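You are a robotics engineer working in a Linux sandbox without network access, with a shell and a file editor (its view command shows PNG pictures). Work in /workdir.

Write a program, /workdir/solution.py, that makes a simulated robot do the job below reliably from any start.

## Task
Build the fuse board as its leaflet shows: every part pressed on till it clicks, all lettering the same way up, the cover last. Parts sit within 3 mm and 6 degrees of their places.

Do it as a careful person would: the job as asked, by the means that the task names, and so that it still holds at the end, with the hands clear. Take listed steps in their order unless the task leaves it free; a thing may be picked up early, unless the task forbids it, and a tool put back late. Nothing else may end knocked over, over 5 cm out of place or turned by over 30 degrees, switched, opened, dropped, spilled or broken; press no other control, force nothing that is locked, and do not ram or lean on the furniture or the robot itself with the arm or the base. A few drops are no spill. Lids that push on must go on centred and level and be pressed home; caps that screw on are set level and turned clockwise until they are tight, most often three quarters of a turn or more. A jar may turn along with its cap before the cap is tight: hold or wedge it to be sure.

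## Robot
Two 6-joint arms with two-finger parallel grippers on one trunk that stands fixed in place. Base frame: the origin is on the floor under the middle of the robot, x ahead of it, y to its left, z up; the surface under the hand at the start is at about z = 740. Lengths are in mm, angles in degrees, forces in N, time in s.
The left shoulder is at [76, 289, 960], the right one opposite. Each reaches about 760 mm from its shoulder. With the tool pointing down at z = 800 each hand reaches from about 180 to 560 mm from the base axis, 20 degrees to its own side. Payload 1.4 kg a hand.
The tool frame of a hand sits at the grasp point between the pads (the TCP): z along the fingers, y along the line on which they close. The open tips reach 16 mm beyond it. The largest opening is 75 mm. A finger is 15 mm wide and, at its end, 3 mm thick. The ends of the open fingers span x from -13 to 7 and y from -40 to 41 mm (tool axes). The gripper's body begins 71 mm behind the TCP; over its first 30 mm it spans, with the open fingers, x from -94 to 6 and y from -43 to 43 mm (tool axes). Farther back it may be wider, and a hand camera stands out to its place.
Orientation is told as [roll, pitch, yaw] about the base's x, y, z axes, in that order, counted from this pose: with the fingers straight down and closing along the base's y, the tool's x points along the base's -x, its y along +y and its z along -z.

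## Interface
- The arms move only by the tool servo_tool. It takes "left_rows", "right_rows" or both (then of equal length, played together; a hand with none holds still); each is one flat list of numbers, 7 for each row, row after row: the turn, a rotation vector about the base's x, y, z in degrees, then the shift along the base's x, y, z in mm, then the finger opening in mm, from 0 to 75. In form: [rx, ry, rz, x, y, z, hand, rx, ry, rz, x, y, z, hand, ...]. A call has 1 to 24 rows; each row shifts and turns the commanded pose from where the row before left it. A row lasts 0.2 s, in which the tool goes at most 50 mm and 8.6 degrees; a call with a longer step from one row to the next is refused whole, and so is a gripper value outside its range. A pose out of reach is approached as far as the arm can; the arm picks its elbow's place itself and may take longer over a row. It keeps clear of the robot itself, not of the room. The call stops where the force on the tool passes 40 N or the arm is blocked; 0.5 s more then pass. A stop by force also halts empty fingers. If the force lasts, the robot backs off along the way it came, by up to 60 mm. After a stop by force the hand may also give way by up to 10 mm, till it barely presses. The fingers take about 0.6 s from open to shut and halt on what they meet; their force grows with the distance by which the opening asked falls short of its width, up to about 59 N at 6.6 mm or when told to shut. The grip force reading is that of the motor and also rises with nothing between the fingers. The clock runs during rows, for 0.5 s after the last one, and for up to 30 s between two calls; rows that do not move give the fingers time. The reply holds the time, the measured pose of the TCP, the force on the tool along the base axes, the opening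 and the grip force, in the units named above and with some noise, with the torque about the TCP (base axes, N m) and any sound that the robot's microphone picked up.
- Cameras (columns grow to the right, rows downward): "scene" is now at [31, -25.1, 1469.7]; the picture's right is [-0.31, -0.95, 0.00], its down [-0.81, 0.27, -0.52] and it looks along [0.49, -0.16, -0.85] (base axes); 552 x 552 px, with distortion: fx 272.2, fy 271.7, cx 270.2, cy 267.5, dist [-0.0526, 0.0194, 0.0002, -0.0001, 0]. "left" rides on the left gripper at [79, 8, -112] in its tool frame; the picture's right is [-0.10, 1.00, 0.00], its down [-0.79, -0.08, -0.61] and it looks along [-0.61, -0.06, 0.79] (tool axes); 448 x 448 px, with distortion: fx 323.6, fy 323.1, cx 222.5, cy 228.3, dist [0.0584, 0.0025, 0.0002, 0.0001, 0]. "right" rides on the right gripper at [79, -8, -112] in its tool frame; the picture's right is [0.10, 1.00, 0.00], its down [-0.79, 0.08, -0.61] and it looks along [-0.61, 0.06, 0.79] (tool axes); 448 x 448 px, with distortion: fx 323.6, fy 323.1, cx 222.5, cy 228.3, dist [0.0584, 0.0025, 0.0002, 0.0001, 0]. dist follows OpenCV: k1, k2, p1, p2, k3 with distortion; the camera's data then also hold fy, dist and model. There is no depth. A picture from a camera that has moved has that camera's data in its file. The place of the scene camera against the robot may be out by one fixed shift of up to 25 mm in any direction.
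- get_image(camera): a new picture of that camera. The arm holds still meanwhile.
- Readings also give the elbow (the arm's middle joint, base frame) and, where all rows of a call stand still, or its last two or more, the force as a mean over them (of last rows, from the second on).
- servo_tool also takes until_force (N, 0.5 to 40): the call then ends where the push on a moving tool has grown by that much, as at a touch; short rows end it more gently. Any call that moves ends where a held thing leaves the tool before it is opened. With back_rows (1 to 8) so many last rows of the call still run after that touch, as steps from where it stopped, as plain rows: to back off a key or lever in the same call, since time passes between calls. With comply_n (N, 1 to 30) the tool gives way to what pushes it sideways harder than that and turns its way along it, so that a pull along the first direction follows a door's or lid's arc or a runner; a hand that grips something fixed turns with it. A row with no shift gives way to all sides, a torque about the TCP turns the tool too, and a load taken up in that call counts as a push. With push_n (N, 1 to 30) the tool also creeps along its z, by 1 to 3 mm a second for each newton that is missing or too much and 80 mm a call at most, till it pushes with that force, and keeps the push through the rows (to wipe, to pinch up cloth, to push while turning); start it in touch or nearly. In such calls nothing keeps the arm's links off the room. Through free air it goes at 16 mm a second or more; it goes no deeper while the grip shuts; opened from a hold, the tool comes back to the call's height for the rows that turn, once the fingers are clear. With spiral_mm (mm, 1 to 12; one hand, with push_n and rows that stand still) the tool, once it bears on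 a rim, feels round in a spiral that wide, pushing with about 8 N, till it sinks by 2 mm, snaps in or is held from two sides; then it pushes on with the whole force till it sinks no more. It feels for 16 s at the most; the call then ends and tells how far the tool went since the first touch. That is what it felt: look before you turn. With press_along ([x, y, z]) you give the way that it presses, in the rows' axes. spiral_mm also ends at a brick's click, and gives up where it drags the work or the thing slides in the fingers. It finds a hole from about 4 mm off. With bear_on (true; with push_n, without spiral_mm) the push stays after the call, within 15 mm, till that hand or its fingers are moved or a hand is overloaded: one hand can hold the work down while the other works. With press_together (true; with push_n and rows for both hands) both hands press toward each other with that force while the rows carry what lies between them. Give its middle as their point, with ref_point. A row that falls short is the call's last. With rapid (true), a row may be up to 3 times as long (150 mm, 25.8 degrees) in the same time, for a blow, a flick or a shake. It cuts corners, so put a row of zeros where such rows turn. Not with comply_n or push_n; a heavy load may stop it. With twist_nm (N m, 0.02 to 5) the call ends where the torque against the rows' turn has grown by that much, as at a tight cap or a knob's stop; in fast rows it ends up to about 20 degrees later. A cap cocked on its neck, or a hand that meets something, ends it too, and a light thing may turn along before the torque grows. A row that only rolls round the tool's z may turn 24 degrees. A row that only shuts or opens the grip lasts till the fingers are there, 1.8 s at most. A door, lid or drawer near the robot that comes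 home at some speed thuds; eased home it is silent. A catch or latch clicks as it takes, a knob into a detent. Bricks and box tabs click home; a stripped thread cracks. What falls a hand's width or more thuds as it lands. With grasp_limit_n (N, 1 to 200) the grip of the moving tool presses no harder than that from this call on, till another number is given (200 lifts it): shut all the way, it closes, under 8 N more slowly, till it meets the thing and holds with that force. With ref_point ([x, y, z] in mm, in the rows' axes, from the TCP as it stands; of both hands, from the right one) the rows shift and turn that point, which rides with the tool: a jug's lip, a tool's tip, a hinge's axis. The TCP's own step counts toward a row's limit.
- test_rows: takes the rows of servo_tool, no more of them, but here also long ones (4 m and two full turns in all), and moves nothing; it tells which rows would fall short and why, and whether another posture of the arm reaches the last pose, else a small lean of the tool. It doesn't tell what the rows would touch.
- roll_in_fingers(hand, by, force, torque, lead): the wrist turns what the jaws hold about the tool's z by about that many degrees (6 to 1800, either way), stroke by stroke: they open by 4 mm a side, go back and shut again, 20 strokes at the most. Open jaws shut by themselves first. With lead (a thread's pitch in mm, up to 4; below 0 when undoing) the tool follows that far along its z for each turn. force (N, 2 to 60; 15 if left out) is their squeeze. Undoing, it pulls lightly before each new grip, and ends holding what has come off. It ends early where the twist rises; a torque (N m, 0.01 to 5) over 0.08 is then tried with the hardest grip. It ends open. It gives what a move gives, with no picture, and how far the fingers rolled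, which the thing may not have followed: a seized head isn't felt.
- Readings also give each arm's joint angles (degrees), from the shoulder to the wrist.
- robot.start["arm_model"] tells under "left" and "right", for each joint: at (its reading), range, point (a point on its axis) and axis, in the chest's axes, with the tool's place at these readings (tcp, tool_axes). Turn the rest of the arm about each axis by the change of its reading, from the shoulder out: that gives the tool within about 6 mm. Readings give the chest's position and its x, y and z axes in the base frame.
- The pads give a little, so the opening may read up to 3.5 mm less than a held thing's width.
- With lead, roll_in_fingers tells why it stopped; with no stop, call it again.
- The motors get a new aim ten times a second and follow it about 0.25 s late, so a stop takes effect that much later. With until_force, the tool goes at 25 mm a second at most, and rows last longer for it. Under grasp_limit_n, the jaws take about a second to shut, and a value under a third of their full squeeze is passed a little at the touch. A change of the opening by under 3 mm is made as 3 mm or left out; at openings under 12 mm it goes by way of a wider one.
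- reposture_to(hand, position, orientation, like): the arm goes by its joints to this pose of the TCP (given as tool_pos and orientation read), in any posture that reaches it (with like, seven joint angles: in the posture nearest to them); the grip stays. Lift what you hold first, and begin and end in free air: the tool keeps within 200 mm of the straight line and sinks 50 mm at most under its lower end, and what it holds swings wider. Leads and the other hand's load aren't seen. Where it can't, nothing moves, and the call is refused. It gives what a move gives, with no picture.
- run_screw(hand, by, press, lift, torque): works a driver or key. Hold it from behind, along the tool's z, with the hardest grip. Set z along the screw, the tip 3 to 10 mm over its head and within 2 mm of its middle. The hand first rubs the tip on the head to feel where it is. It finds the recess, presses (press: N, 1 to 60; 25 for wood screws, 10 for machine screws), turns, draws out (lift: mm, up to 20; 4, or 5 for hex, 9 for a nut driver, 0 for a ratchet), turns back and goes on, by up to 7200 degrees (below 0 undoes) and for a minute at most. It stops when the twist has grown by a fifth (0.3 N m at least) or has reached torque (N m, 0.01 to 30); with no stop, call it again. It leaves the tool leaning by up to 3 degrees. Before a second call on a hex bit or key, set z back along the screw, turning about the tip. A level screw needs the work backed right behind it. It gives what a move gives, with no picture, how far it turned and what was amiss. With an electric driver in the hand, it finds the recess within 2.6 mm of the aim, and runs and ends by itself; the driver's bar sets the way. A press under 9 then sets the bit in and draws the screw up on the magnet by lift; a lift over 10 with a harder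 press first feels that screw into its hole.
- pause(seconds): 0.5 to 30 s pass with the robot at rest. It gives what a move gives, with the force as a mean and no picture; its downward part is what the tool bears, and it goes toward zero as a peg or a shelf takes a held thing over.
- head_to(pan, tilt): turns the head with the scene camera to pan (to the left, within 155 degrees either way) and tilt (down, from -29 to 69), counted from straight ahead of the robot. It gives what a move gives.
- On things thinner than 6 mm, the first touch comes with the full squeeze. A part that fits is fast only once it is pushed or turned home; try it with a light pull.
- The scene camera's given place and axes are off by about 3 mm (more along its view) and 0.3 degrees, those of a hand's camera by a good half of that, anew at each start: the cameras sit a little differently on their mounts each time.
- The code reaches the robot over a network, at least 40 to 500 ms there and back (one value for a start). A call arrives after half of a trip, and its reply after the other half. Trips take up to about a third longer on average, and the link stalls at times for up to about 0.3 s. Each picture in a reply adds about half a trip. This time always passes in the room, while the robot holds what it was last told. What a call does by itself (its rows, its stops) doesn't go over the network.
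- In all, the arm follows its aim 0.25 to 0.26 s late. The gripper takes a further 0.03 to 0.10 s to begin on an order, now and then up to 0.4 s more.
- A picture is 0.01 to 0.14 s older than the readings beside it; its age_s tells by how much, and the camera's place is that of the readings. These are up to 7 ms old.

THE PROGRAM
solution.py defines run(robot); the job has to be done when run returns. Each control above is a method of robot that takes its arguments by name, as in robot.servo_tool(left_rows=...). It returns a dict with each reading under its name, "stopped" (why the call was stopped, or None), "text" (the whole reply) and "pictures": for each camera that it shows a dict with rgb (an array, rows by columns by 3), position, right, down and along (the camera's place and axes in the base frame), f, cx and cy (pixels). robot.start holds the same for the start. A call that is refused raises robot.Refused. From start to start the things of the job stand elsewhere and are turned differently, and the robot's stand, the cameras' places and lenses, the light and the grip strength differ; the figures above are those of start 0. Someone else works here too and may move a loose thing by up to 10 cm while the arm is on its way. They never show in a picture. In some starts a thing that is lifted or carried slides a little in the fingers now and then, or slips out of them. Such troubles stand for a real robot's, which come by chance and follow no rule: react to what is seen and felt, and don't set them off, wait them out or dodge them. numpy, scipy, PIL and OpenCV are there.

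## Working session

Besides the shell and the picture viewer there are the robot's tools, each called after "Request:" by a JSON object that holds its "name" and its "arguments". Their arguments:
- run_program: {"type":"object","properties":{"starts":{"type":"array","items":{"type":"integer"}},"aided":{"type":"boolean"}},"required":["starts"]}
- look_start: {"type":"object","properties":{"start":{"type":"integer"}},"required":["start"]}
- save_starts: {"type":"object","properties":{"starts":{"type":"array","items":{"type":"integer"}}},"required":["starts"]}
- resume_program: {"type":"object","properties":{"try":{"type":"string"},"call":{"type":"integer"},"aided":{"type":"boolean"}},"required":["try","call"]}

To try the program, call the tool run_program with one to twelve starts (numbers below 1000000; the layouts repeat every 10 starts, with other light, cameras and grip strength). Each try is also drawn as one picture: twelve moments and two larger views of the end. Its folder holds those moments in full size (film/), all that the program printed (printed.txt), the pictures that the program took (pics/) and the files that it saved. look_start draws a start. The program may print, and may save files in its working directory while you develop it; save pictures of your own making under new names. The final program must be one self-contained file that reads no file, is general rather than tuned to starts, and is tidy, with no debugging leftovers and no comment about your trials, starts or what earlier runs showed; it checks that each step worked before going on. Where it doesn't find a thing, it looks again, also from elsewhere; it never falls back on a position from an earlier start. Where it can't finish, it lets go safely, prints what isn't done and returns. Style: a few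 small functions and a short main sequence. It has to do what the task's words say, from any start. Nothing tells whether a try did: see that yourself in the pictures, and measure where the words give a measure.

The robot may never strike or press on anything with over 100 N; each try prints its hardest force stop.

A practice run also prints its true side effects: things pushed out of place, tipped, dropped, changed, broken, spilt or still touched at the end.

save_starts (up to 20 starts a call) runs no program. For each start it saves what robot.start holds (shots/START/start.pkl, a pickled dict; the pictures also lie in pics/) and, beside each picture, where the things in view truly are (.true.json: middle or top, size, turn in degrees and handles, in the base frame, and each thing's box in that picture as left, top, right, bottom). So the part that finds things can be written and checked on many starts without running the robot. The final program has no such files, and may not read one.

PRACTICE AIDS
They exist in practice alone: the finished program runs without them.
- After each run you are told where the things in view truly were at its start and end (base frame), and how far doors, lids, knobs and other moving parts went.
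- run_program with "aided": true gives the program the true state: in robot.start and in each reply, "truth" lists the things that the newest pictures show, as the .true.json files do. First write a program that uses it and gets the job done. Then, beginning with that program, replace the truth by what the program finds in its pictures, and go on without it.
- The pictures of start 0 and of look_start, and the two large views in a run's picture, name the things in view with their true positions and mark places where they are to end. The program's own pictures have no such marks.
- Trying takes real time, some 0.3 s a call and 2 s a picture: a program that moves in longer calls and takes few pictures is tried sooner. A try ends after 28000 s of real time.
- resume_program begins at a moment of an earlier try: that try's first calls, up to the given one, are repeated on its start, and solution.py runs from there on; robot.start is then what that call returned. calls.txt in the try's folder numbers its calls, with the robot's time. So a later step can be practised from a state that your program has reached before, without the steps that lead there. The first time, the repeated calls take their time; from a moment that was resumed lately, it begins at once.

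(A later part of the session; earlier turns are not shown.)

```bash
cd /workdir; cat src/c_vision.py src/d_find.py
```

```text
from b_model import *
# ---------------------------------------------------------------- pictures and fitting a shape to their edges

CONTRAST = np.array([1, 3, 1.5], np.float32)


class View:
    """An undistorted picture as log brightness, greenness and warmth; the hand in it is masked."""

    def __init__(self, picture, tool=None, opening=75):
        self.focal = np.array([picture['f'], picture.get('fy', picture['f'])])
        self.centre, self.size = np.array([picture['cx'], picture['cy']]), np.array(picture['rgb'].shape[1::-1])
        lens = np.vstack([np.column_stack([np.diag(self.focal), self.centre]), (0, 0, 1)])
        source, _ = cv2.initUndistortRectifyMap(lens, np.array(picture.get('dist', np.zeros(5)), float), None, lens,
                                                tuple(self.size), cv2.CV_32FC2)
        rgb = cv2.remap(np.array(picture['rgb']), source, None, cv2.INTER_CUBIC, borderMode=cv2.BORDER_REPLICATE)
        r, g, b = cv2.split(np.log(np.float32(rgb) + 10))
        self.tints = cv2.merge([.3 * r + .5 * g + .2 * b, g - (r + b) / 2, (r - b) / 2])
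        u, _, v = np.linalg.svd(np.column_stack([picture['right'], picture['down'], picture['along']]))
        self.T, self.slopes = pose(picture['position'], u @ v), {}
        free = np.uint8(((source > 3) & (source < self.size - 4)).all(-1))
        if tool is not None:
            free[325:] = 0
            for finger in self.project(tool, finger_points(opening)):
                for sections in zip(finger, finger[1:]):
                    cv2.fillConvexPoly(free, cv2.convexHull(np.int32(np.vstack(sections).round())), 0)
        self.free = cv2.erode(free, np.ones((7, 7), np.uint8)) > 0

    def pixels(self, points):
        return points[..., :2] / np.maximum(points[..., 2:], 1) * self.focal + self.centre

    def project(self, T, points):
        return self.pixels(apply(inv(self.T) @ T, points))

    def rays(self, pixels):
        return unit(np.concatenate([(pixels - self.centre) / self.focal, np.ones(pixels.shape[:-1] + (1,))], -1))

    def spots(self, pixels, height):
        """Where the rays of pixels meet a level."""
        rays = self.rays(pixels) @ self.T[:3, :3].T
        return self.T[:2, 3] + rays[..., :2] * (height - self.T[2, 3]) / rays[..., 2:]

    def at(self, image, pixels):
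        index = np.clip(pixels.round(), 0, self.size - 1).astype(int)
        return image[index[..., 1], index[..., 0]]

    def gradient(self, blur):
        if blur not in self.slopes:
            smooth = np.dstack([cv2.GaussianBlur(self.tints[..., 0], (0, 0), blur),
                                cv2.GaussianBlur(self.tints[..., 1:], (0, 0), max(blur, 1.2))]) * CONTRAST
            self.slopes[blur] = [cv2.Sobel(smooth, -1, *d, scale=max(blur, 1) / 8) * self.free[..., None]
                                 for d in ((1, 0), (0, 1))]
        return self.slopes[blur]


def colour_steps(view, scene, pixels, normals):
    """The change of tint that the shapes should show across pixels, and whether its sign of brightness is sure."""
    rays = view.rays(np.vstack([pixels + .9 * normals, pixels - .9 * normals]))
    depth, colour, facing = np.full(len(rays), 1e4), np.zeros(len(rays), int), np.tile(view.T[2, :3], (len(rays), 1))
    for shape, T in scene:
        hit = shape.cast(T, rays)
        nearer = hit[0] < depth
        depth[nearer], colour[nearer], facing[nearer] = (h[nearer] for h in hit)
    lit = TINTS[colour] - np.outer(1 - np.clip(facing @ view.T[2, :3], 0, 1), (.6, 0, 0))
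    step, gap, turn, outline = (np.subtract(*np.split(a, 2)) for a in (lit * CONTRAST, depth, facing, np.sign(colour)))
    bend = (abs(turn).sum(1) > .5) | (abs(gap) > 4)
    sure = (abs(step[:, 0]) > .4) & (outline == 0)
    step[:, 0] = np.where(sure, step[:, 0], np.where(outline, .4, .3 * bend + abs(step[:, 0])))
    return step, sure


def thinned(index, most):
    return index if len(index) <= most else index[np.linspace(0, len(index) - 1, most).astype(int)]


def ranked(fits):
    return sorted(fits, key=lambda fit: -fit[0])


def bell(steps, width):
    return np.exp(-.5 * (steps / width) ** 2)


class Guess:
    """A pose, and how far it may be off along and about the axes of a frame."""

    def __init__(self, T, frame, doubt):
        self.T, self.frame, self.certainty = T, frame, np.array(doubt, float) ** -2

    def moved(self, change):
        return self.frame @ pose(change[:3], rot(*change[3:])) @ inv(self.frame) @ self.T

    def surprise(self, change):
        return change ** 2 @ self.certainty * .004


class Edges:
    """The points on a shape's edges that a view should show, and the search for them in the picture."""

    def __init__(self, view, shape, T, others=(), most=600):
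        scene = [(s, inv(view.T) @ U) for s, U in [(shape, T), *others]]
        points, ways = apply(scene[0][1], shape.points), shape.ways @ scene[0][1][:3, :3].T
        shown = thinned(np.flatnonzero((points[:, 2] > 30) & view.at(view.free, view.pixels(points))), 5 * most)
        for s, U in scene:
            shown = shown[s.cast(U, unit(points[shown]), .05)[0] > norm(points[shown], axis=1) - .6]
        pixels = view.pixels(points[shown])
        normals = unit(view.pixels(points[shown] + ways[shown]) - pixels)[:, ::-1] * (-1, 1)
        step, sure = colour_steps(view, scene, pixels, normals)
        kept = thinned(np.flatnonzero(norm(step, axis=1) > .15), most)
        self.view, self.points, self.sure = view, shape.points[shown[kept]], sure[kept]
        self.normals, self.step = np.float32(normals[kept]), np.float32(unit(step[kept]))
        # Edges that crowd together, or that run the way of many others, count for less.
        gaps, alike = np.float32(pixels[kept] - pixels[kept, None]), abs(self.normals @ self.normals.T) ** 8
        crowd = (alike * bell(norm(gaps, axis=-1), 5) * bell(np.einsum('ijk,ik->ij', gaps, self.normals), 1.5)).sum(1)
        weight = np.minimum(norm(step[kept], axis=1), .6 + .5 * norm(step[kept, 1:], axis=1)) * 4 / crowd
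        self.vote = weight / np.sqrt(alike @ weight + 5)
        self.vote /= self.vote.sum() + 1

    def place(self, guess, change):
        """The points' pixels under a change of pose, and how fast each part of the change moves them across."""
        pixels, *varied = (self.view.project(guess.moved(change + d), self.points) for d in .01 * np.eye(7, 6, -1))
        return pixels, ((np.array(varied) - pixels) * self.normals).sum(-1) / .01

    def answer(self, pixels, blur):
        """How well, and how strongly, the picture shows each edge at the pixels tried for it."""
        gx, gy = (cv2.remap(g, np.float32(pixels), None, cv2.INTER_LINEAR) for g in self.view.gradient(blur))
        across = gx * self.normals[:, :1, None] + gy * self.normals[:, 1:, None]
        across[~self.sure, :, 0] = abs(across[~self.sure, :, 0])
        strength = np.einsum('ijk,ik->ij', across, self.step)
        return strength / np.sqrt(np.einsum('ijk,ijk->ij', gx, gx) + np.einsum('ijk,ijk->ij', gy, gy) + .0012), strength

    def peaks(self, pixels, reach):
        """Steps across the edges, and the votes of the picture's edges that lie at them."""
        steps = np.arange(-reach, reach + .1, .5)
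        likeness, strength = self.answer(pixels[:, None] + steps[:, None] * self.normals[:, None], .8)
        peak = strength >= cv2.dilate(strength, np.ones((1, 5)))
        return steps, peak * likeness ** 2 * np.sqrt(np.clip(strength / .1, 0, 1.5)) * self.vote[:, None]

    def score(self, T):
        steps, votes = self.peaks(self.view.project(T, self.points), 3)
        return (votes @ bell(steps, .8)).sum()

    def slides(self, guess, span):
        """The likeliest changes of pose, found by sliding the edges over the picture by up to `span` pixels."""
        (pixels, rates), ticks = self.place(guess, np.zeros(6)), np.arange(-span, span + 1, 2.0)
        grid = np.stack(np.meshgrid(ticks, ticks), -1)
        scores = (self.vote @ self.answer(pixels[:, None] + grid.reshape(-1, 2), 2)[0]).reshape(len(ticks), -1)
        tops = scores >= cv2.dilate(scores, np.ones((5, 5)))
        solver = inv(rates @ rates.T + len(pixels) * np.diag(guess.certainty)) @ rates @ self.normals
        return [solver @ slide for slide in grid[tops][np.argsort(-scores[tops])[:3]]]

    def anneal(self, guess, change, reach):
        """The change of pose near the given one that gets the most votes, by a search from coarse to fine."""
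        pixels, rates = self.place(guess, change)
        steps, votes = self.peaks(pixels, 2 * reach)
        rng, tries, rows = np.random.default_rng(0), np.zeros((1, 6)), np.arange(len(votes)) * len(steps)
        for blur in np.geomspace(reach / 2, .6, 8):
            scatter = inv(rates @ rates.T / len(votes) * 4 / blur ** 2 + np.diag(guess.certainty))
            tries = np.vstack([tries, rng.choice(tries, 1200) + rng.multivariate_normal(np.zeros(6), scatter, 1200)])
            soft = votes @ bell(steps - steps[:, None], max(.8, .6 * blur))
            columns = np.clip(2 * (tries @ rates - steps[0]) + .5, 0, len(steps) - 1).astype(int)
            tries = tries[np.argsort(guess.surprise(change + tries) - soft.take(rows + columns).sum(1))[:40]]
        return change + tries[0]

    def refine(self, guess, change):
        """The change of pose after pulling the edges onto the nearest ones in the picture."""
        pixels, rates = self.place(guess, change)
        (steps, votes), more = self.peaks(pixels, 4), np.zeros(6)
        for blur in (1.2, 1, .8, .7, .7, .7):
            pull = 200 * votes * bell(steps - (more @ rates)[:, None], blur)
            more = np.linalg.solve(rates * pull.sum(1) @ rates.T + np.diag(guess.certainty),
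                                   rates @ pull @ steps - guess.certainty * change)
        return change + more


def match(view, shape, guess, span, others=()):
    """The score (about 0.6 if good, under 0.25 if not) and pose of the best fit within `span` pixels of the guess."""
    first, fits = Edges(view, shape, guess.T, others, 250), [(0, guess.T)]
    if len(first.points) >= 12:
        for start in first.slides(guess, span) if span > 10 else [np.zeros(6)]:
            change = first.anneal(guess, start, min(span, 10))
            edges = Edges(view, shape, guess.moved(change), others, 500)
            if len(edges.points) >= 12:
                change = edges.refine(guess, edges.anneal(guess, change, 4))
                fits.append((edges.score(guess.moved(change)) - guess.surprise(change), guess.moved(change)))
    return ranked(fits)[0]
from c_vision import *
# ---------------------------------------------------------------- finding things by their colours

MIDDLE = np.array([400, -170])
MARKER = Shape(box(25, 25, 25, 'white'), 30)


class Paint:
    """For each colour, how much more each pixel of a view looks like it than like the bare table."""

    def __init__(self, view):
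        tints = cv2.GaussianBlur(view.tints, (0, 0), .6)
        light, green, warm = cv2.split(tints)
        plain = tints[view.free & (light > 3.8) & (abs(green - .1) < .04) & (abs(warm) < .2)]
        if len(plain) < 1000:
            raise Trouble('the table is not in view')
        tints -= np.float32([np.percentile(plain[:, 0], 75), *np.median(plain[:, 1:], 0)])
        maps = []
        for tint in np.float32(TINTS):
            darker, hue = tint[0] - tints[..., 0], tint[1:]
            share = np.clip(tints[..., 1:] @ hue / (hue @ hue + 1e-6), .55, 1.3)
            off = (tints[..., 1:] - share[..., None] * hue) / (np.float32((.025, .06)) + .1 * norm(hue))
            maps.append(bell(norm(off, axis=-1), 1) * bell(np.maximum(darker / 1.1, -darker / max(.35, 2 * norm(hue))), 1))
        self.view, self.table = view, maps[0] > .25
        self.maps = (np.array(maps) - maps[0]) * view.free
        self.maps[0] = (np.minimum(3 * maps[0], 1.5) - .5) * view.free
        self.taken, self.shaded = np.zeros(self.table.shape, np.uint8), tints[..., 0] < -.9
        self.lit = np.uint8((maps[0] > .6) & (tints[..., 0] > -.4))

    def top(self):
        """The pixels within the table's outline."""
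        lit = np.argwhere(cv2.morphologyEx(self.lit, cv2.MORPH_OPEN, np.ones((5, 5))))[:, ::-1]
        spots = self.view.spots(lit, TABLE)
        near = norm(spots - MIDDLE, axis=1) < 700
        near &= spots[:, 0] > np.percentile(spots[near, 0], 2) - 10
        return cv2.fillConvexPoly(np.zeros_like(self.lit), cv2.convexHull(np.int32(lit[near])), 1)

    def claim(self, shape, T):
        """Takes the pixels of a thing that is known out of the search."""
        for corners in self.view.project(T, shape.corners):
            cv2.fillConvexPoly(self.taken, cv2.convexHull(np.int32(corners.round())), 1)
        self.maps[:, self.taken > 0] = 0

    def slide(self, shape, T, span, fine, evenness=.4):
        """The best score and pose of a shape that is shifted over the table by up to `span`."""
        view = self.view
        outline = view.project(T, shape.rim)
        low, high = outline.min(0), outline.max(0)
        pitch = max(1, np.sqrt(np.prod(high - low)) / fine)
        ring = 1 + fine // 14
        grid = np.stack(np.meshgrid(*(np.arange(a - ring * pitch, b + ring * pitch, pitch) for a, b in zip(low, high))), -1)
        depth, colour, _ = shape.cast(inv(view.T) @ T, view.rays(grid.reshape(-1, 2)))
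        inside = np.isfinite(depth)
        around = cv2.dilate(np.uint8(inside).reshape(grid.shape[:2]), np.ones((2 * ring + 1,) * 2)).ravel() > inside
        colour, used = colour * inside, inside | around
        weight = np.where(inside, (np.bincount(colour)[colour] + 8.0) ** -evenness, 0)
        weight = (.7 * weight / (weight.sum() + 1e-9) + .3 * around / (around.sum() + 1))[used]
        middle, ticks = apply(T, shape.mid), np.linspace(-span, span, 2 * int(np.ceil(span * fine / shape.size)) + 1)
        shifts = np.stack(np.meshgrid(ticks, ticks, [0]), -1).reshape(-1, 3)
        slides = view.project(pose(middle), shifts) - view.project(pose(), middle)
        places = np.int32(grid.reshape(-1, 2)[used].round())[:, None] + np.int32(slides.round())
        columns, rows = (np.clip(places[..., k], 0, view.size[k] - 1) for k in (0, 1))
        scores = weight @ self.maps.take((colour[used, None] * view.size[1] + rows) * view.size[0] + columns)
        return scores.max(), pose(shifts[scores.argmax()]) @ T

    def search(self, kind, spot, span):
        """Scores and poses of a kind near a spot: for each face it may rest on and each yaw that does well."""
        found, spots = [], np.tile(spot, (len(kind.yaws), 1))
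        for rest in kind.rests:
            tries = [self.slide(kind.shape, T, span, 14) for T in kind.shape.resting(rest, spots, kind.yaws)]
            scores = np.array([score for score, _ in tries])
            tops = np.flatnonzero((scores >= np.roll(scores, 1)) & (scores >= np.roll(scores, -1)))
            found += [tries[k] for k in tops[np.argsort(-scores[tops])[:2]]]
        return found

    def polish(self, shape, T):
        middle = apply(T, shape.mid)
        turned = (nudged(T, np.r_[0, 0, 0, 0, 0, turn], middle) for turn in (-8, -4, 0, 4, 8))
        return ranked(self.slide(shape, U, shape.size / 12, 30) for U in turned)[0]


def find(paint, kind):
    """The score and pose of a big thing in the head camera's picture."""
    spots = spread(np.array([170, -640]), np.array([850, 330]), 150)
    found = [fit for spot in spots for fit in paint.search(kind, spot, 80)]
    found = [paint.polish(kind.shape, T) for _, T in ranked(found)[:6]]
    return paint.polish(kind.shape, ranked(found)[0][1])


def blobs(paint):
    """Spots on the table where the head camera's picture shows something small, the likeliest first."""
    loose = np.float32(~paint.table & (paint.taken == 0)) * paint.top()
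    likely = cv2.GaussianBlur(paint.maps[1:].max(0) * loose, (0, 0), 3) - cv2.GaussianBlur(loose, (0, 0), 16)
    rows, columns = np.nonzero((likely >= cv2.dilate(likely, np.ones((9, 9)))) & (likely > .12))
    spots = paint.view.spots(np.column_stack([columns, rows]), TABLE + 25)
    outside = np.maximum(norm(spots - MIDDLE, axis=1) - 480, spots[:, 1] - 200).clip(0)
    return [spot for _, spot in ranked(zip(likely[rows, columns] - outside / 200, spots)) if norm(spot - MIDDLE) < 600]


def judge(paint, kind, guess, span):
    """The score by edges and colours, the pose and the kind of a thing near a guess."""
    edges, T = match(paint.view, kind.shape, guess, span)
    fallen = kind in BREAKERS and T[2, 2] < .5
    return (edges + paint.slide(kind.shape, T, 0, 80, .85)[0]) / 2 - .08 * fallen, T, kind


def identify(paint, kinds, spot, span, known=()):
    """The score, pose and kind of the thing that a hand's camera shows near a spot, other than the known ones."""
    found = [(*paint.polish(kind.shape, T), kind) for kind in kinds for _, T in ranked(paint.search(kind, spot, span))[:3]]
    found = ranked(fit for fit in found if all(norm(Thing(fit[2], fit[1]).spot - other.spot) > 22 for other in known))
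    fits = [judge(paint, kind, Guess(T, pose(apply(T, kind.shape.mid)), (10, 10, 7, 2.5, 2.5, 4)), 8)
            for rough, T, kind in found if rough > found[0][0] - .2]
    return ranked(fits + [(0, None, None)])[0]
```

```bash
cd /workdir; cat src/d_plan.py; cat dev/hooks.py dev/lg.sh dev/truth.py dev/sub.py build.py
```

```text
from b_model import *
# ---------------------------------------------------------------- planning

CELL, MAP_START, MAP_SIZE = 4.0, np.array([-200.0, -1000.0]), (300, 500)
OFF, BARE, CLUTTER = range(3)
SIDES = ('right', 'left')
LOOK_FROM = 75
MOVE_COST = 6
OUTWARD = np.array([0, 12, -20, 8, 0, 0])


def cells(points):
    index = np.clip((points[..., :2] - MAP_START) / CELL + .5, 0, np.array(MAP_SIZE) - 1).astype(int)
    return index[..., 0], index[..., 1]


def disc(radius):
    return cv2.getStructuringElement(cv2.MORPH_ELLIPSE, (2 * int(radius / CELL) + 1,) * 2)


class Ground:
    """How high the things on the table stand, and how much bare table there is around each spot."""

    def __init__(self, things=(), floor=np.full(MAP_SIZE, OFF)):
        tops = np.float32(floor == CLUTTER) * 70
        for corners in sorted((c for t in things for c in apply(t.T, t.shape.corners)), key=lambda c: c[:, 2].max()):
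            outline = cv2.convexHull(np.int32(np.column_stack(cells(corners)[::-1])))
            cv2.fillConvexPoly(tops, outline, float(corners[:, 2].max() - TABLE + 6))
        self.room = cv2.distanceTransform(np.uint8((floor == BARE) & (tops == 0)), cv2.DIST_L2, 5) * CELL
        self.tops = {margin: cv2.dilate(tops, disc(margin)) + TABLE for margin in (0, 4, 16)}
        self.wrist_floor = np.max([cv2.dilate(tops, disc(r)) + h for r, h in ((36, 68), (56, 56), (72, 32))], 0) + TABLE

    def clearance(self, points, margin):
        return (points[..., 2] - self.tops[margin][cells(points)]).min(-1)

    def wrist_clearance(self, tools):
        wrists = tools[..., :3, 3] + tools[..., :3, :3] @ WRIST
        return wrists[..., 2] - self.wrist_floor[cells(wrists)]


def lifted(side, T, height):
    """Tool poses on the way straight up from T, leaning outward as far as the reach calls for."""
    across = np.cross(unit((T[:3, 3] - SHOULDER[side]) * (1, 1, 0)), (0, 0, 1))
    shares = np.linspace(0, 1, int(height / 25) + 2)
    ways = np.array([[nudged(T, k * np.r_[0, 0, height, lean * across], T[:3, 3]) for k in shares] for lean in range(0, 60, 6)])
    return ways[np.minimum(leeway(side, ways).min(1), min(3, leeway(side, T) - 1)).argmax()]


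def route(side, start, goal, points, ground):
    """Joint angles that lead up, across and down, with the given points of the tool clear of the ground."""
    floors = [apply(T, points)[:, 2].min() for T in (start, goal)]
    least = min(2, leeway(side, start) - 1, leeway(side, goal) - 1)
    for level, bow in itertools.product(np.arange(min(floors), TABLE + 300, 15), (0, 1)):
        up, down = (joints_for(side, lifted(side, T, max(0, level - floor))) for T, floor in zip((start, goal), floors))
        if np.isfinite(up).all() and np.isfinite(down).all():
            shares = np.linspace(0, 1, 3 * int(max(abs(down[-1] - up[-1]) / (4, 4, 4, 7, 7, 8))) + 4)[:, None]
            across = up[-1] + shares * (down[-1] - up[-1]) + bow * np.sin(np.pi * shares) * OUTWARD
            tools = np.array([tool_at(side, q) for q in across])
            clear = min(ground.clearance(apply(tools, points), 16).min() - 12, ground.wrist_clearance(tools).min())
            if clear > 0 and leeway(side, tools).min() > least:
                return np.vstack([up[1:], across[::3], down[::-1]])
    raise Trouble(f'the {side} arm finds no clear way')


def viewpoints(point, distance, ground):
    """Arms and tool poses from which a hand's camera sees a point, the handiest first."""
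    turns = np.array(list(itertools.product(range(0, 360, 15), range(-40, 41, 10), range(-40, 41, 10))))
    tools = np.tile(pose(point), (len(turns), 1, 1))
    tools[:, :3, :3] = Rotation.from_euler('ZYX', turns, degrees=True).as_matrix() @ DOWN
    tools = tools @ pose((15, 0, -distance))
    steep = unit(apply(tools, CAMERA[None])[:, 0] - point)[:, 2]
    clear = ground.clearance(apply(tools, hand_points(75)), 16) > 20
    free = np.array([leeway(side, tools) for side in SIDES])
    far = np.array([[norm(point - SHOULDER[side])] for side in SIDES])
    costs = np.where(clear & (free > 4), 15 * (1 - steep) + np.maximum(0, 1 - free / 35) ** 2 * 3 + far / 150, np.inf)
    order = np.argsort(costs, None)[:np.isfinite(costs).sum()]
    return [(SIDES[k // len(tools)], tools[k % len(tools)]) for k in order]


def grasp_costs(kind, poses, ground):
    """How awkward each grasp is, by pose, arm and grasp; inf where it can't be done."""
    grasps = np.array([g.T for g in kind.grasps])
    points = np.array([g.points for g in kind.grasps])
    lean = np.degrees(np.arccos(np.clip(-poses[:, 2, :3] @ grasps[:, :3, 2].T, -1, 1)))
    costs = np.full((len(poses), 2, len(grasps)), np.inf)
    p, g = np.nonzero(lean < 61)
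    tools = poses[p] @ grasps[g]
    clear = np.minimum(ground.wrist_clearance(tools), ground.wrist_clearance(backed(tools, LOOK_FROM))) > 0
    for arm, side in enumerate(SIDES):
        free = np.minimum(leeway(side, tools), leeway(side, backed(tools, LOOK_FROM)) + 1)
        costs[p, arm, g] = np.where(clear & (free > 4), (lean[p, g] / 35) ** 2 + np.maximum(0, 1 - free / 20) ** 2 * 5, np.inf)
    p, g = np.nonzero(np.isfinite(costs).any(1))
    for part in np.array_split(np.arange(len(p)), len(p) // 4000 + 1):
        hand = apply(poses[p[part]], points[g[part]])
        hand[:, -len(BODY):, 2] -= 8
        way = (poses[p[part], :3, :3] @ grasps[g[part], :3, 2:3]).transpose(0, 2, 1)
        hand = np.concatenate([hand - k * way for k in (0, 35, LOOK_FROM)], 1)
        cost = np.select([ground.clearance(hand, margin) > 0 for margin in (16, 4, 0)], (0, 6, 13), np.inf)
        costs[p[part], :, g[part]] += cost[:, None]
    return costs + kind.dislike + [g.cost for g in kind.grasps]


def sight_costs(kind, poses, ground):
    """How badly the hand's camera sees the thing on the way to each grasp: from too low, or past something."""
    middles = apply(poses, kind.shape.mid[None])
    ways = apply(poses, np.array([apply(backed(g.T, LOOK_FROM), CAMERA) for g in kind.grasps])) - middles
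    lines = np.stack([np.float32(middles + share * ways) for share in (.1, .18, .27, .4)], 2)
    hidden = 6 * (ground.clearance(lines, 4) < 0) + 3 * (ground.clearance(lines, 16) < 0)
    return (hidden + (6 * np.maximum(0, .7 - unit(ways)[..., 2])) ** 2)[:, None]


def places(kind, ground, rests, count=1500):
    """Random free places to put a thing down, and a cost for how cramped each is."""
    rng = np.random.default_rng(0)
    poses = np.vstack([kind.shape.resting(rest, rng.uniform((220, -560), (560, 200), (20 * count, 2)),
                                          rng.uniform(0, 360, 20 * count)) for rest in rests])
    poses = rng.permutation(poses[ground.room[cells(poses[:, :3, :3] @ kind.shape.mid + poses[:, :3, 3])] > 20])
    room = ground.room[cells(apply(poses, kind.shape.rim))].min(1)
    return poses[room > 14][:count], np.maximum(0, (45 - room[room > 14][:count]) / 14) ** 2


def fit_cost(kind, grasp, seat):
    """How well a grasp suits pressing the part on: upright, clear of its neighbour, the camera over the board."""
    inward = grasp.T[:2, 0] @ seat[:2] < 0
    if abs(grasp.angle) > 23 or grasp.axis != ('x' if kind in BARS else 'y') or grasp.points[:, 2].min() < 10.5:
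        return np.inf
    if kind in (FAULT, *BREAKERS):
        fingers = apply(grasp.T, finger_points(45))
        edges = np.linspace(fingers[:, :-1], fingers[:, 1:], 8)
        if (edges[edges[..., 2] < 67, 0] < kind.shape.bounds[0, 0] + 3).any():
            return np.inf
    return (grasp.angle / 12) ** 2 + (not inward)


Move = namedtuple('Move', 'cost thing side grasp goal final')


def plan(thing, ground, goals, goal_costs):
    """The first move of the cheapest way to one of the goals, by way of places on the table if need be."""
    kind, poses, ends = thing.kind, goals, goal_costs
    start = (grasp_costs(kind, thing.T[None], ground) + sight_costs(kind, thing.T[None], ground))[0]
    if (start + ends).min() > MOVE_COST + start.min() + ends.min():
        spots, cramped = places(kind, ground, kind.rests)
        cramped = cramped + norm(spots[:, :2, 3] - thing.spot, axis=1) / 400 + MOVE_COST
        poses, stops = np.vstack([goals, spots]), grasp_costs(kind, spots, ground)
        takes = stops + sight_costs(kind, spots, ground)
        for _ in range(3):
            onward = (takes + ends.min(0)).min((1, 2)) + cramped
            ends = np.concatenate([goal_costs, stops + onward[:, None, None]])
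    end, arm, grasp = np.unravel_index((start + ends).argmin(), ends.shape)
    return Move((start + ends).min(), thing, SIDES[arm], kind.grasps[grasp], poses[end], end < len(goals))


def plan_fit(thing, ground, board, seat):
    kind = thing.kind
    goals = np.array([board.T @ pose(seat, rot(0, 0, turn)) for turn in ((0, 180) if kind is COVER else (0,))])
    return plan(thing, ground, goals, grasp_costs(kind, goals, Ground()) + [fit_cost(kind, g, np.array(seat)) for g in kind.grasps])


def plan_aside(thing, ground):
    """A move that takes a thing out of another's way."""
    goals, cramped = places(thing.kind, ground, thing.kind.rests[:1])
    costs = cramped + abs(norm(goals[:, :2, 3] - thing.spot, axis=1) - 150) / 30
    return plan(thing, ground, goals, grasp_costs(thing.kind, goals, ground) + costs[:, None, None])._replace(final=False)


def unhandy(poses):
    """How badly the back lies for the right arm, which does best with the rail across its reach."""
    out = poses[..., :2, 3] - SHOULDER['right'][:2]
    askew = np.degrees(np.arcsin(np.clip((unit(out) * poses[..., :2, 0]).sum(-1), -1, 1)))
    return ((norm(out, axis=-1) - 410) / 35) ** 2 + (askew / 11) ** 2


def plan_back(board, ground):
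    """A move that brings the back to a handier place, or None if it lies well enough."""
    goals, cramped = places(BACK, ground, BACK.rests, 5000)
    turn = np.degrees(np.arccos(np.clip(goals[:, :2, 0] @ board.T[:2, 0], -1, 1)))
    costs = unhandy(goals) + cramped + norm(goals[:, :2, 3] - board.spot, axis=1) / 50 + turn / 90
    costs = grasp_costs(BACK, goals, ground) + grasp_costs(BACK, board.T[None], ground) + costs[:, None, None]
    if not costs.size or costs.min() + 3 > unhandy(board.T):
        return None
    goal, arm, grasp = np.unravel_index(costs.argmin(), costs.shape)
    return Move(costs.min(), board, SIDES[arm], BACK.grasps[grasp], goals[goal], False)
import pickle,time,traceback
LOG=open('log.txt','w');REC=[];STATE=dict(calls=0,truth=[],t=0,pic=0,nth=-1)
def log(*a): print('%3d %4.0f'%(STATE['calls'],STATE['t']),*a,file=LOG,flush=True)
SEEN={}
def moved(truth):
    held=[a.held[0].kind for a in STATE.get('arms',{}).values() if a.held]+STATE.get('last',[])
    for o in truth:
        old=SEEN.setdefault(o['name'],[]);new=np.r_[o['centre'],o['yaw'],o['tilt']];n=2 if o['name'][:7] in('black l','green l') else 1
        if o['name'] not in KIND: continue
        d=[norm((p-new)[:3]) for p in old]
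        if len(old)<n and (not d or min(d)>12): old.append(new);continue
        k=int(np.argmin(d))
        if d[k]>3.5:
            if KIND[o['name']] not in held and KIND[o['name']] not in STATE.get('built',[]): log('   ** moved',o['name'],old[k],'->',new)
            old[k]=new
class Spy:
    def __init__(s,robot): s.r=robot;s.start=robot.start;s.Refused=robot.Refused
    def __getattr__(s,name):
        f=getattr(s.r,name)
        def call(**k):
            r=f(**k);STATE['calls']+=1;STATE['t']=r.get('time',STATE['t'])
            if r.get('truth'): moved(r['truth'])
            if name=='get_image': STATE['truth']=r.get('truth',[]);STATE['nth']+=1;STATE['pic']=(STATE['calls'],k['camera'],STATE['nth'])
            heard=[l[:300] for l in r['text'].split('\n') if l.strip() and not l.strip().startswith(('time:','left_','right_','chest','head pan','truth','stops so far',' stops so far','left joints allow','right joints allow'))] if name!='get_image' else []
            if heard or r.get('stopped'): log('   !!',name,heard,r.get('stopped'))
            return r
        return call
def kname(shape):
    for k in (BACK,COVER,LEAFLET,*SMALL):
        if k.shape is shape: return k.name
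    return 'board%d'%len(shape.boxes)
def truth_near(p,r=45):
    return ['%s %s y%d t%d z%s'%(o['name'][:11],o['centre'][:2],o['yaw'],o['tilt'],o['foot_top_z'][0]) for o in STATE['truth'] if norm(np.array(o['centre'][:2])-p[:2])<r]
def truth_board():
    B=[o for o in STATE['truth'] if o['name']=='fuse board back']
    if not B: return ''
    B=B[0];R=rot(0,0,B['yaw']);out=['back %s y%d t%d'%(B['centre'][:2],B['yaw'],B['tilt'])]
    for o in STATE['truth']:
        d=(np.array(o['centre'])-B['centre'])@R
        if o is not B and abs(d[0])<115 and abs(d[1])<85: out.append('%s(%.1f,%.1f,%.0f y%d t%d)'%(o['name'][:5],d[0],d[1],o['foot_top_z'][0]-740,(o['yaw']-B['yaw']+180)%360-180,o['tilt']))
    return ' '.join(out)
def wrap(owner,name,before=None,after=None):
    f=owner[name] if isinstance(owner,dict) else getattr(owner,name)
    def g(*a,**k):
        if before: before(*a,**k)
        r=f(*a,**k)
        if after: after(r,*a,**k)
        return r
    if isinstance(owner,dict): owner[name]=g
    else: setattr(owner,name,g)
G=globals()
def a_look(r,arm): r.tool,r.width,r.pic,r.fix=arm.T,arm.width,STATE['pic'],arm.T@inv(arm.reading)
wrap(Arm,'look',after=a_look)
QUIET=[0]
def a_match(r,view,shape,guess,span,others=()):
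    if QUIET[0]: return
    d=inv(guess.frame)@r[1]@inv(guess.T)@guess.frame
    log('    match',kname(shape),'%.2f'%r[0],six(d),'pic',view.pic[0])
    REC.append(dict(fix=view.fix,pic=view.pic,nth=view.pic[2],tool=view.tool,width=view.width,shape=kname(shape),guess=guess.T,frame=guess.frame,doubt=guess.certainty**-.5,span=span,T=r[1],score=r[0],others=[(kname(s),T) for s,T in others],truth=STATE['truth']))
wrap(G,'match',after=a_match)
def b_id(*a,**k): QUIET[0]=1
def a_id(r,paint,kinds,spot,span,known=()):
    QUIET[0]=0;view=paint.view
    if r[2] is None: return log('    identify nothing',spot,truth_near(spot))
    t=Thing(r[2],r[1]);log('    identify',r[2].name,'%.2f'%r[0],t.middle,'off',t.spot-spot,'yaw %d up %.2f'%(yaw_of(r[1]),r[1][2,2]),truth_near(t.spot,30),'pic',view.pic[0])
    REC.append(dict(fix=view.fix,pic=view.pic,nth=view.pic[2],tool=view.tool,width=view.width,shape=kname(r[2].shape),T=r[1],score=r[0],others=[],truth=STATE['truth']))
wrap(G,'identify',b_id,a_id)
wrap(G,'judge',after=lambda r,p,k,g,s:QUIET[0] or log('    expected %.2f'%r[0]))
def a_track(r,bench,paint):
    log('  track lost',[t.kind.name for t in r],'shift',bench.shift,truth_board())
wrap(Bench,'track',after=a_track)
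wrap(G,'pick',lambda b,t,s,g:log('PICK',t.kind.name,t.spot,s,g.axis,g.angle,'lean %.0f'%np.degrees(np.arccos(-(t.T@g.T)[2,2].clip(-1,1)))),lambda r,b,t,s,g:log('  held w %.1f'%r.width,six(r.held[1]@g.T)))
wrap(G,'put_down',lambda b,a,g:log('PUT',g[:3,3],'yaw %d'%yaw_of(g)))
wrap(Arm,'calibrate',after=lambda r,a,s,T:log('    calibrated',a.side[0],ERRORS[a.side],apply(r,s.mid),'tilt %.1f'%apart(r,s.settled(r))[1]))
wrap(G,'press_home',lambda b,k,s:log('PRESS',k.name,s,'loose',b.loose),lambda r,b,k,s:log('  loose',b.loose))
wrap(G,'let_go',lambda a,o:log('  let_go',a.T[:3,3],a.reply[a.side+'_ft_force']))
wrap(G,'insert',lambda b,a,g:snap(b,(a.side,g)) or log('INSERT',a.held[0].kind.name,'q',joints_for(a.side,g@inv(a.held[1]))),lambda r,*a:log('  ->',r))
wrap(Fit,'look',after=lambda r,f,*a:log('   off',r,truth_board().split(' ',1)[-1][:22],truth_board()[-30:]))
def a_follow(r,arm,path,free=True):
    if VERBOSE: log('      follow %d'%len(path),int(free),arm.side[0],arm.held[0].kind.name[:5] if arm.held else '-','err',(arm.T-tool_at(arm.side,path[-1]))[:3,3],np.array2string(arm.q-path[-1],precision=2),'F',arm.reply[arm.side+'_ft_force'])
    if free: FOL.append((arm.side,arm.held[0].kind.name if arm.held else '',arm.q,path[-1],arm.bias,arm.friction))
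FOL=[]
wrap(Arm,'follow',after=a_follow)
VERBOSE=1
import glob,os
def names():
    N={k:v for k,v in G.items() if isinstance(v,(Kind,type)) and k[0]!='_' and (not isinstance(v,type) or v.__module__==Kind.__module__)}
    N.update({k+'.shape':v.shape for k,v in list(N.items()) if isinstance(v,Kind)});N['Bench']=_Bench
    return N
def snap(bench,stage):
    ids={id(v):k for k,v in names().items()};ids[id(bench.robot)]='robot'
    class P(pickle.Pickler):
        def persistent_id(s,o): return ids.get(id(o))
    os.makedirs('snaps',exist_ok=True)
    with open('snaps/%d_%.1f.pkl'%(STATE['calls'],STATE['t']),'wb') as f: P(f).dump((bench,stage,STATE['calls'],dict(ERRORS),{k:v.dislike for k,v in names().items() if isinstance(v,Kind)}))
def unsnap(robot):
    run,call=open('/workdir/dev/resume.txt').read().split();f=glob.glob(f'/workdir/runs/{run}*/snaps/{call}_*.pkl')[0];N=names();N['robot']=robot
    class U(pickle.Unpickler):
        def persistent_load(s,k): return N[k]
    bench,stage,STATE['calls'],E,D=U(open(f,'rb')).load();ERRORS.update(E);[setattr(N[k],'dislike',v) for k,v in D.items() if len(v)==len(N[k].dislike)];STATE['t']=robot.start['time'];log('resumed',f,bench.arms['right'].reading[:3,3]-robot.start['right_tool_pos'])
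    if stage:
        real=G['recover']
        def first(b):
            G['recover']=real
            if G['insert'](b,b.arms[stage[0]],stage[1]): fasten(b)
            else: raise Trouble('no click')
        G['recover']=first
    return bench
_Bench=Bench
def Bench(robot):
    b=unsnap(robot) if robot.start['time']>0 else _Bench(robot);STATE['arms']=b.arms;return b
wrap(G,'pick',lambda b,t,s,g:STATE.update(last=[t.kind],built=[k for k,_ in STEPS[:len(STEPS)-len(b.steps)] if k not in [k for k,_ in b.steps]]))
wrap(G,'work',lambda b:snap(b,None))
def print(*a,_p=print,**k):
    if 'file' not in k: _p('%3d %4.0f TROUBLE'%(STATE['calls'],STATE['t']),*a,file=LOG,flush=True)
    _p(*a,**k)
_run=run
def run(robot):
    t0=time.process_time()
    try: _run(Spy(robot))
    except SystemExit: pass
    except Exception:
        log(traceback.format_exc());print(traceback.format_exc()[-400:])
    finally:
        pickle.dump(REC,open('rec.pkl','wb'));pickle.dump(FOL,open('fol.pkl','wb'));print('calls',STATE['calls'],'t',STATE['t'],'cpu %.0f'%(time.process_time()-t0))
#!/bin/bash
# lg.sh run from to [v]
f=$(ls -d /workdir/runs/$1*|head -1)/log.txt
if [ -z "$4" ]; then awk -v a=$2 -v b=$3 '$1>=a && $1<=b' $f | grep -v "follow\|match\|stops so far: .'\]\|expected 0" | sed 's/track lost \(\[[^]]*\]\).*back \(\[[^]]*\] y[-0-9]*\).*/track lost \1 \2/; s/  */ /g' | cut -c1-150
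else awk -v a=$2 -v b=$3 '$1>=a && $1<=b' $f | sed 's/track lost \(\[[^]]*\]\).*back \(\[[^]]*\] y[-0-9]*\).*/track lost \1 \2/; s/  */ /g' | cut -c1-150; fi
from b_model import *
KIND={'fuse board back':BACK,'fuse board cover':COVER,'blue neutral bar':NEUTRAL,'green earth bar':EARTH,'main isolator':MAIN,'fault current breaker':FAULT,'yellow lever breaker':B25,'blue lever breaker':B20,'black lever breaker':B16,'green lever breaker':B6,'fuse board leaflet':LEAFLET}
np.set_printoptions(precision=1,suppress=True,linewidth=170)
def true_pose(k,o):
    rest=np.eye(3);yaw=o['yaw']
    if o['tilt']>60:
        if k in(NEUTRAL,EARTH):rest=rot(90,0,0)
        else:rest=rot(0,-90,0);yaw+=180
    return k.shape.resting(rest,np.array([o['centre'][:2]]),[yaw])[0]
def true_things(truth):
    return [Thing(KIND[o['name']],true_pose(KIND[o['name']],o)) for o in truth if o['name'] in KIND]
def yaw_of(T): return np.degrees(np.arctan2(T[1,0],T[0,0]))
def six(T): return np.r_[T[:3,3],rotvec(T[:3,:3])]
def sub(f,*pairs):
    f='/workdir/'+f;s=open(f).read()
    for a,b in zip(pairs[::2],pairs[1::2]):
        assert s.count(a)==1,(f,a,s.count(a))
        s=s.replace(a,b)
    open(f,'w').write(s)
"""build.py [tail files...]: joins src/*.py (and dev tails) into solution.py"""
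import glob,re,sys
parts=[]
for f in sorted(glob.glob('/workdir/src/?_*.py')):
    s=re.sub(r'^from [a-z]_\w+ import \*\n','',open(f).read(),flags=re.M)
    parts.append(s.strip('\n'))
for f in sys.argv[1:]: parts.append(re.sub(r'^from [a-z]_\w+ import \*\n','',open(f).read(),flags=re.M).strip('\n'))
open('/workdir/solution.py','w').write('\n\n\n'.join(parts)+'\n')
compile(open('/workdir/solution.py').read(),'solution.py','exec')
print('built',sum(p.count('\n')+3 for p in parts),'lines')
```

```bash
cd /workdir; ls runs | tail -12; grep -n "TROUBLE" runs/038_start3*/log.txt | sed 's/runs\/038_//; s/\/log.txt:[0-9]*:/ /' | cut -c1-120
```

```text
036_start29
037_start21
038_start30
038_start31
038_start32
038_start33
038_start34
038_start35
038_start36
038_start37
038_start38
038_start39
start30 139  286 TROUBLE the blue neutral bar does not click
start30 356  667 TROUBLE no way is found to take the fault current breaker
start30 449  823 TROUBLE the fault current breaker does not click
start30 816 1493 TROUBLE The fuse board is built.
start30 816 1493 TROUBLE calls 816 t 1493.4 cpu 152
start31 644 1461 TROUBLE The fuse board is built.
start31 644 1461 TROUBLE calls 644 t 1460.8 cpu 120
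start32 686 1381 TROUBLE The fuse board is built.
start32 686 1381 TROUBLE calls 686 t 1381.2 cpu 146
start33 421  891 TROUBLE the black breaker is not as expected
start33 630 1325 TROUBLE The fuse board is built.
start33 630 1325 TROUBLE calls 630 t 1325.1 cpu 117
start34 171  376 TROUBLE the green earth bar is not where it should be
start34 260  541 TROUBLE the green earth bar does not click
start34 309  627 TROUBLE the green earth bar does not click
start34 358  714 TROUBLE the green earth bar does not click
start34 551 1067 TROUBLE the left arm finds no clear way
start34 573 1103 TROUBLE the left arm finds no clear way
start34 595 1140 TROUBLE the left arm finds no clear way
start34 617 1176 TROUBLE the left arm finds no clear way
start34 639 1212 TROUBLE the left arm finds no clear way
start34 661 1248 TROUBLE the left arm finds no clear way
start34 683 1284 TROUBLE the left arm finds no clear way
start34 705 1320 TROUBLE the left arm finds no clear way
start34 727 1356 TROUBLE the left arm finds no clear way
start34 749 1392 TROUBLE the left arm finds no clear way
start34 771 1428 TROUBLE the left arm finds no clear way
start34 793 1464 TROUBLE the left arm finds no clear way
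start34 803 1482 TROUBLE Not fitted: yellow breaker, blue breaker, black breaker, black breaker, green breaker, green br
start34 803 1482 TROUBLE calls 803 t 1482.1 cpu 130
start35  61  148 TROUBLE the right arm stopped in row 6 (right hand): the held thing left the tool; the commanded pose i
start35 286  526 TROUBLE the green earth bar does not click
start35 368  653 TROUBLE the green earth bar does not click
start35 552  976 TROUBLE the fault current breaker does not click
start35 941 1680 TROUBLE The fuse board is built.
start35 941 1680 TROUBLE calls 941 t 1679.9 cpu 147
start36 619 1199 TROUBLE The fuse board is built.
start36 619 1199 TROUBLE calls 619 t 1198.7 cpu 128
start37 594 1119 TROUBLE the green breaker is not where it should be
start37 605 1141 TROUBLE the green breaker is not where it should be
start37 617 1166 TROUBLE the left arm stopped in row 3 (left hand): the force on the tool passed its limit at 40 N (the 
start37 623 1183 TROUBLE the green breaker is not as expected
start37 629 1199 TROUBLE the left arm stopped in row 4 (left hand): the force on the tool passed its limit at 40 N (the 
start37 674 1290 TROUBLE no way is found to take the green breaker
start37 735 1399 TROUBLE the right arm stopped in row 7 (right hand): the held thing left the tool; the commanded pose i
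start37 786 1487 TROUBLE The fuse board is built.
start37 786 1487 TROUBLE calls 786 t 1486.6 cpu 156
start38  70  168 TROUBLE the blue neutral bar is not as expected
start38  85  200 TROUBLE the left arm stopped in row 1 (left hand): the held thing left the tool; the commanded pose is 
start38 215  448 TROUBLE the green earth bar is not as expected
start38 425  838 TROUBLE the yellow breaker is not as expected
start38 671 1301 TROUBLE the right arm stopped in row 1 (right hand): the held thing left the tool; the commanded pose i
start38 790 1514 TROUBLE the green breaker does not click
start38 870 1658 TROUBLE The fuse board is built.
start38 870 1658 TROUBLE calls 870 t 1658.1 cpu 179
start39 246  509 TROUBLE the main isolator is not as expected
start39 721 1452 TROUBLE The fuse board is built.
start39 721 1452 TROUBLE calls 721 t 1452.1 cpu 143
```

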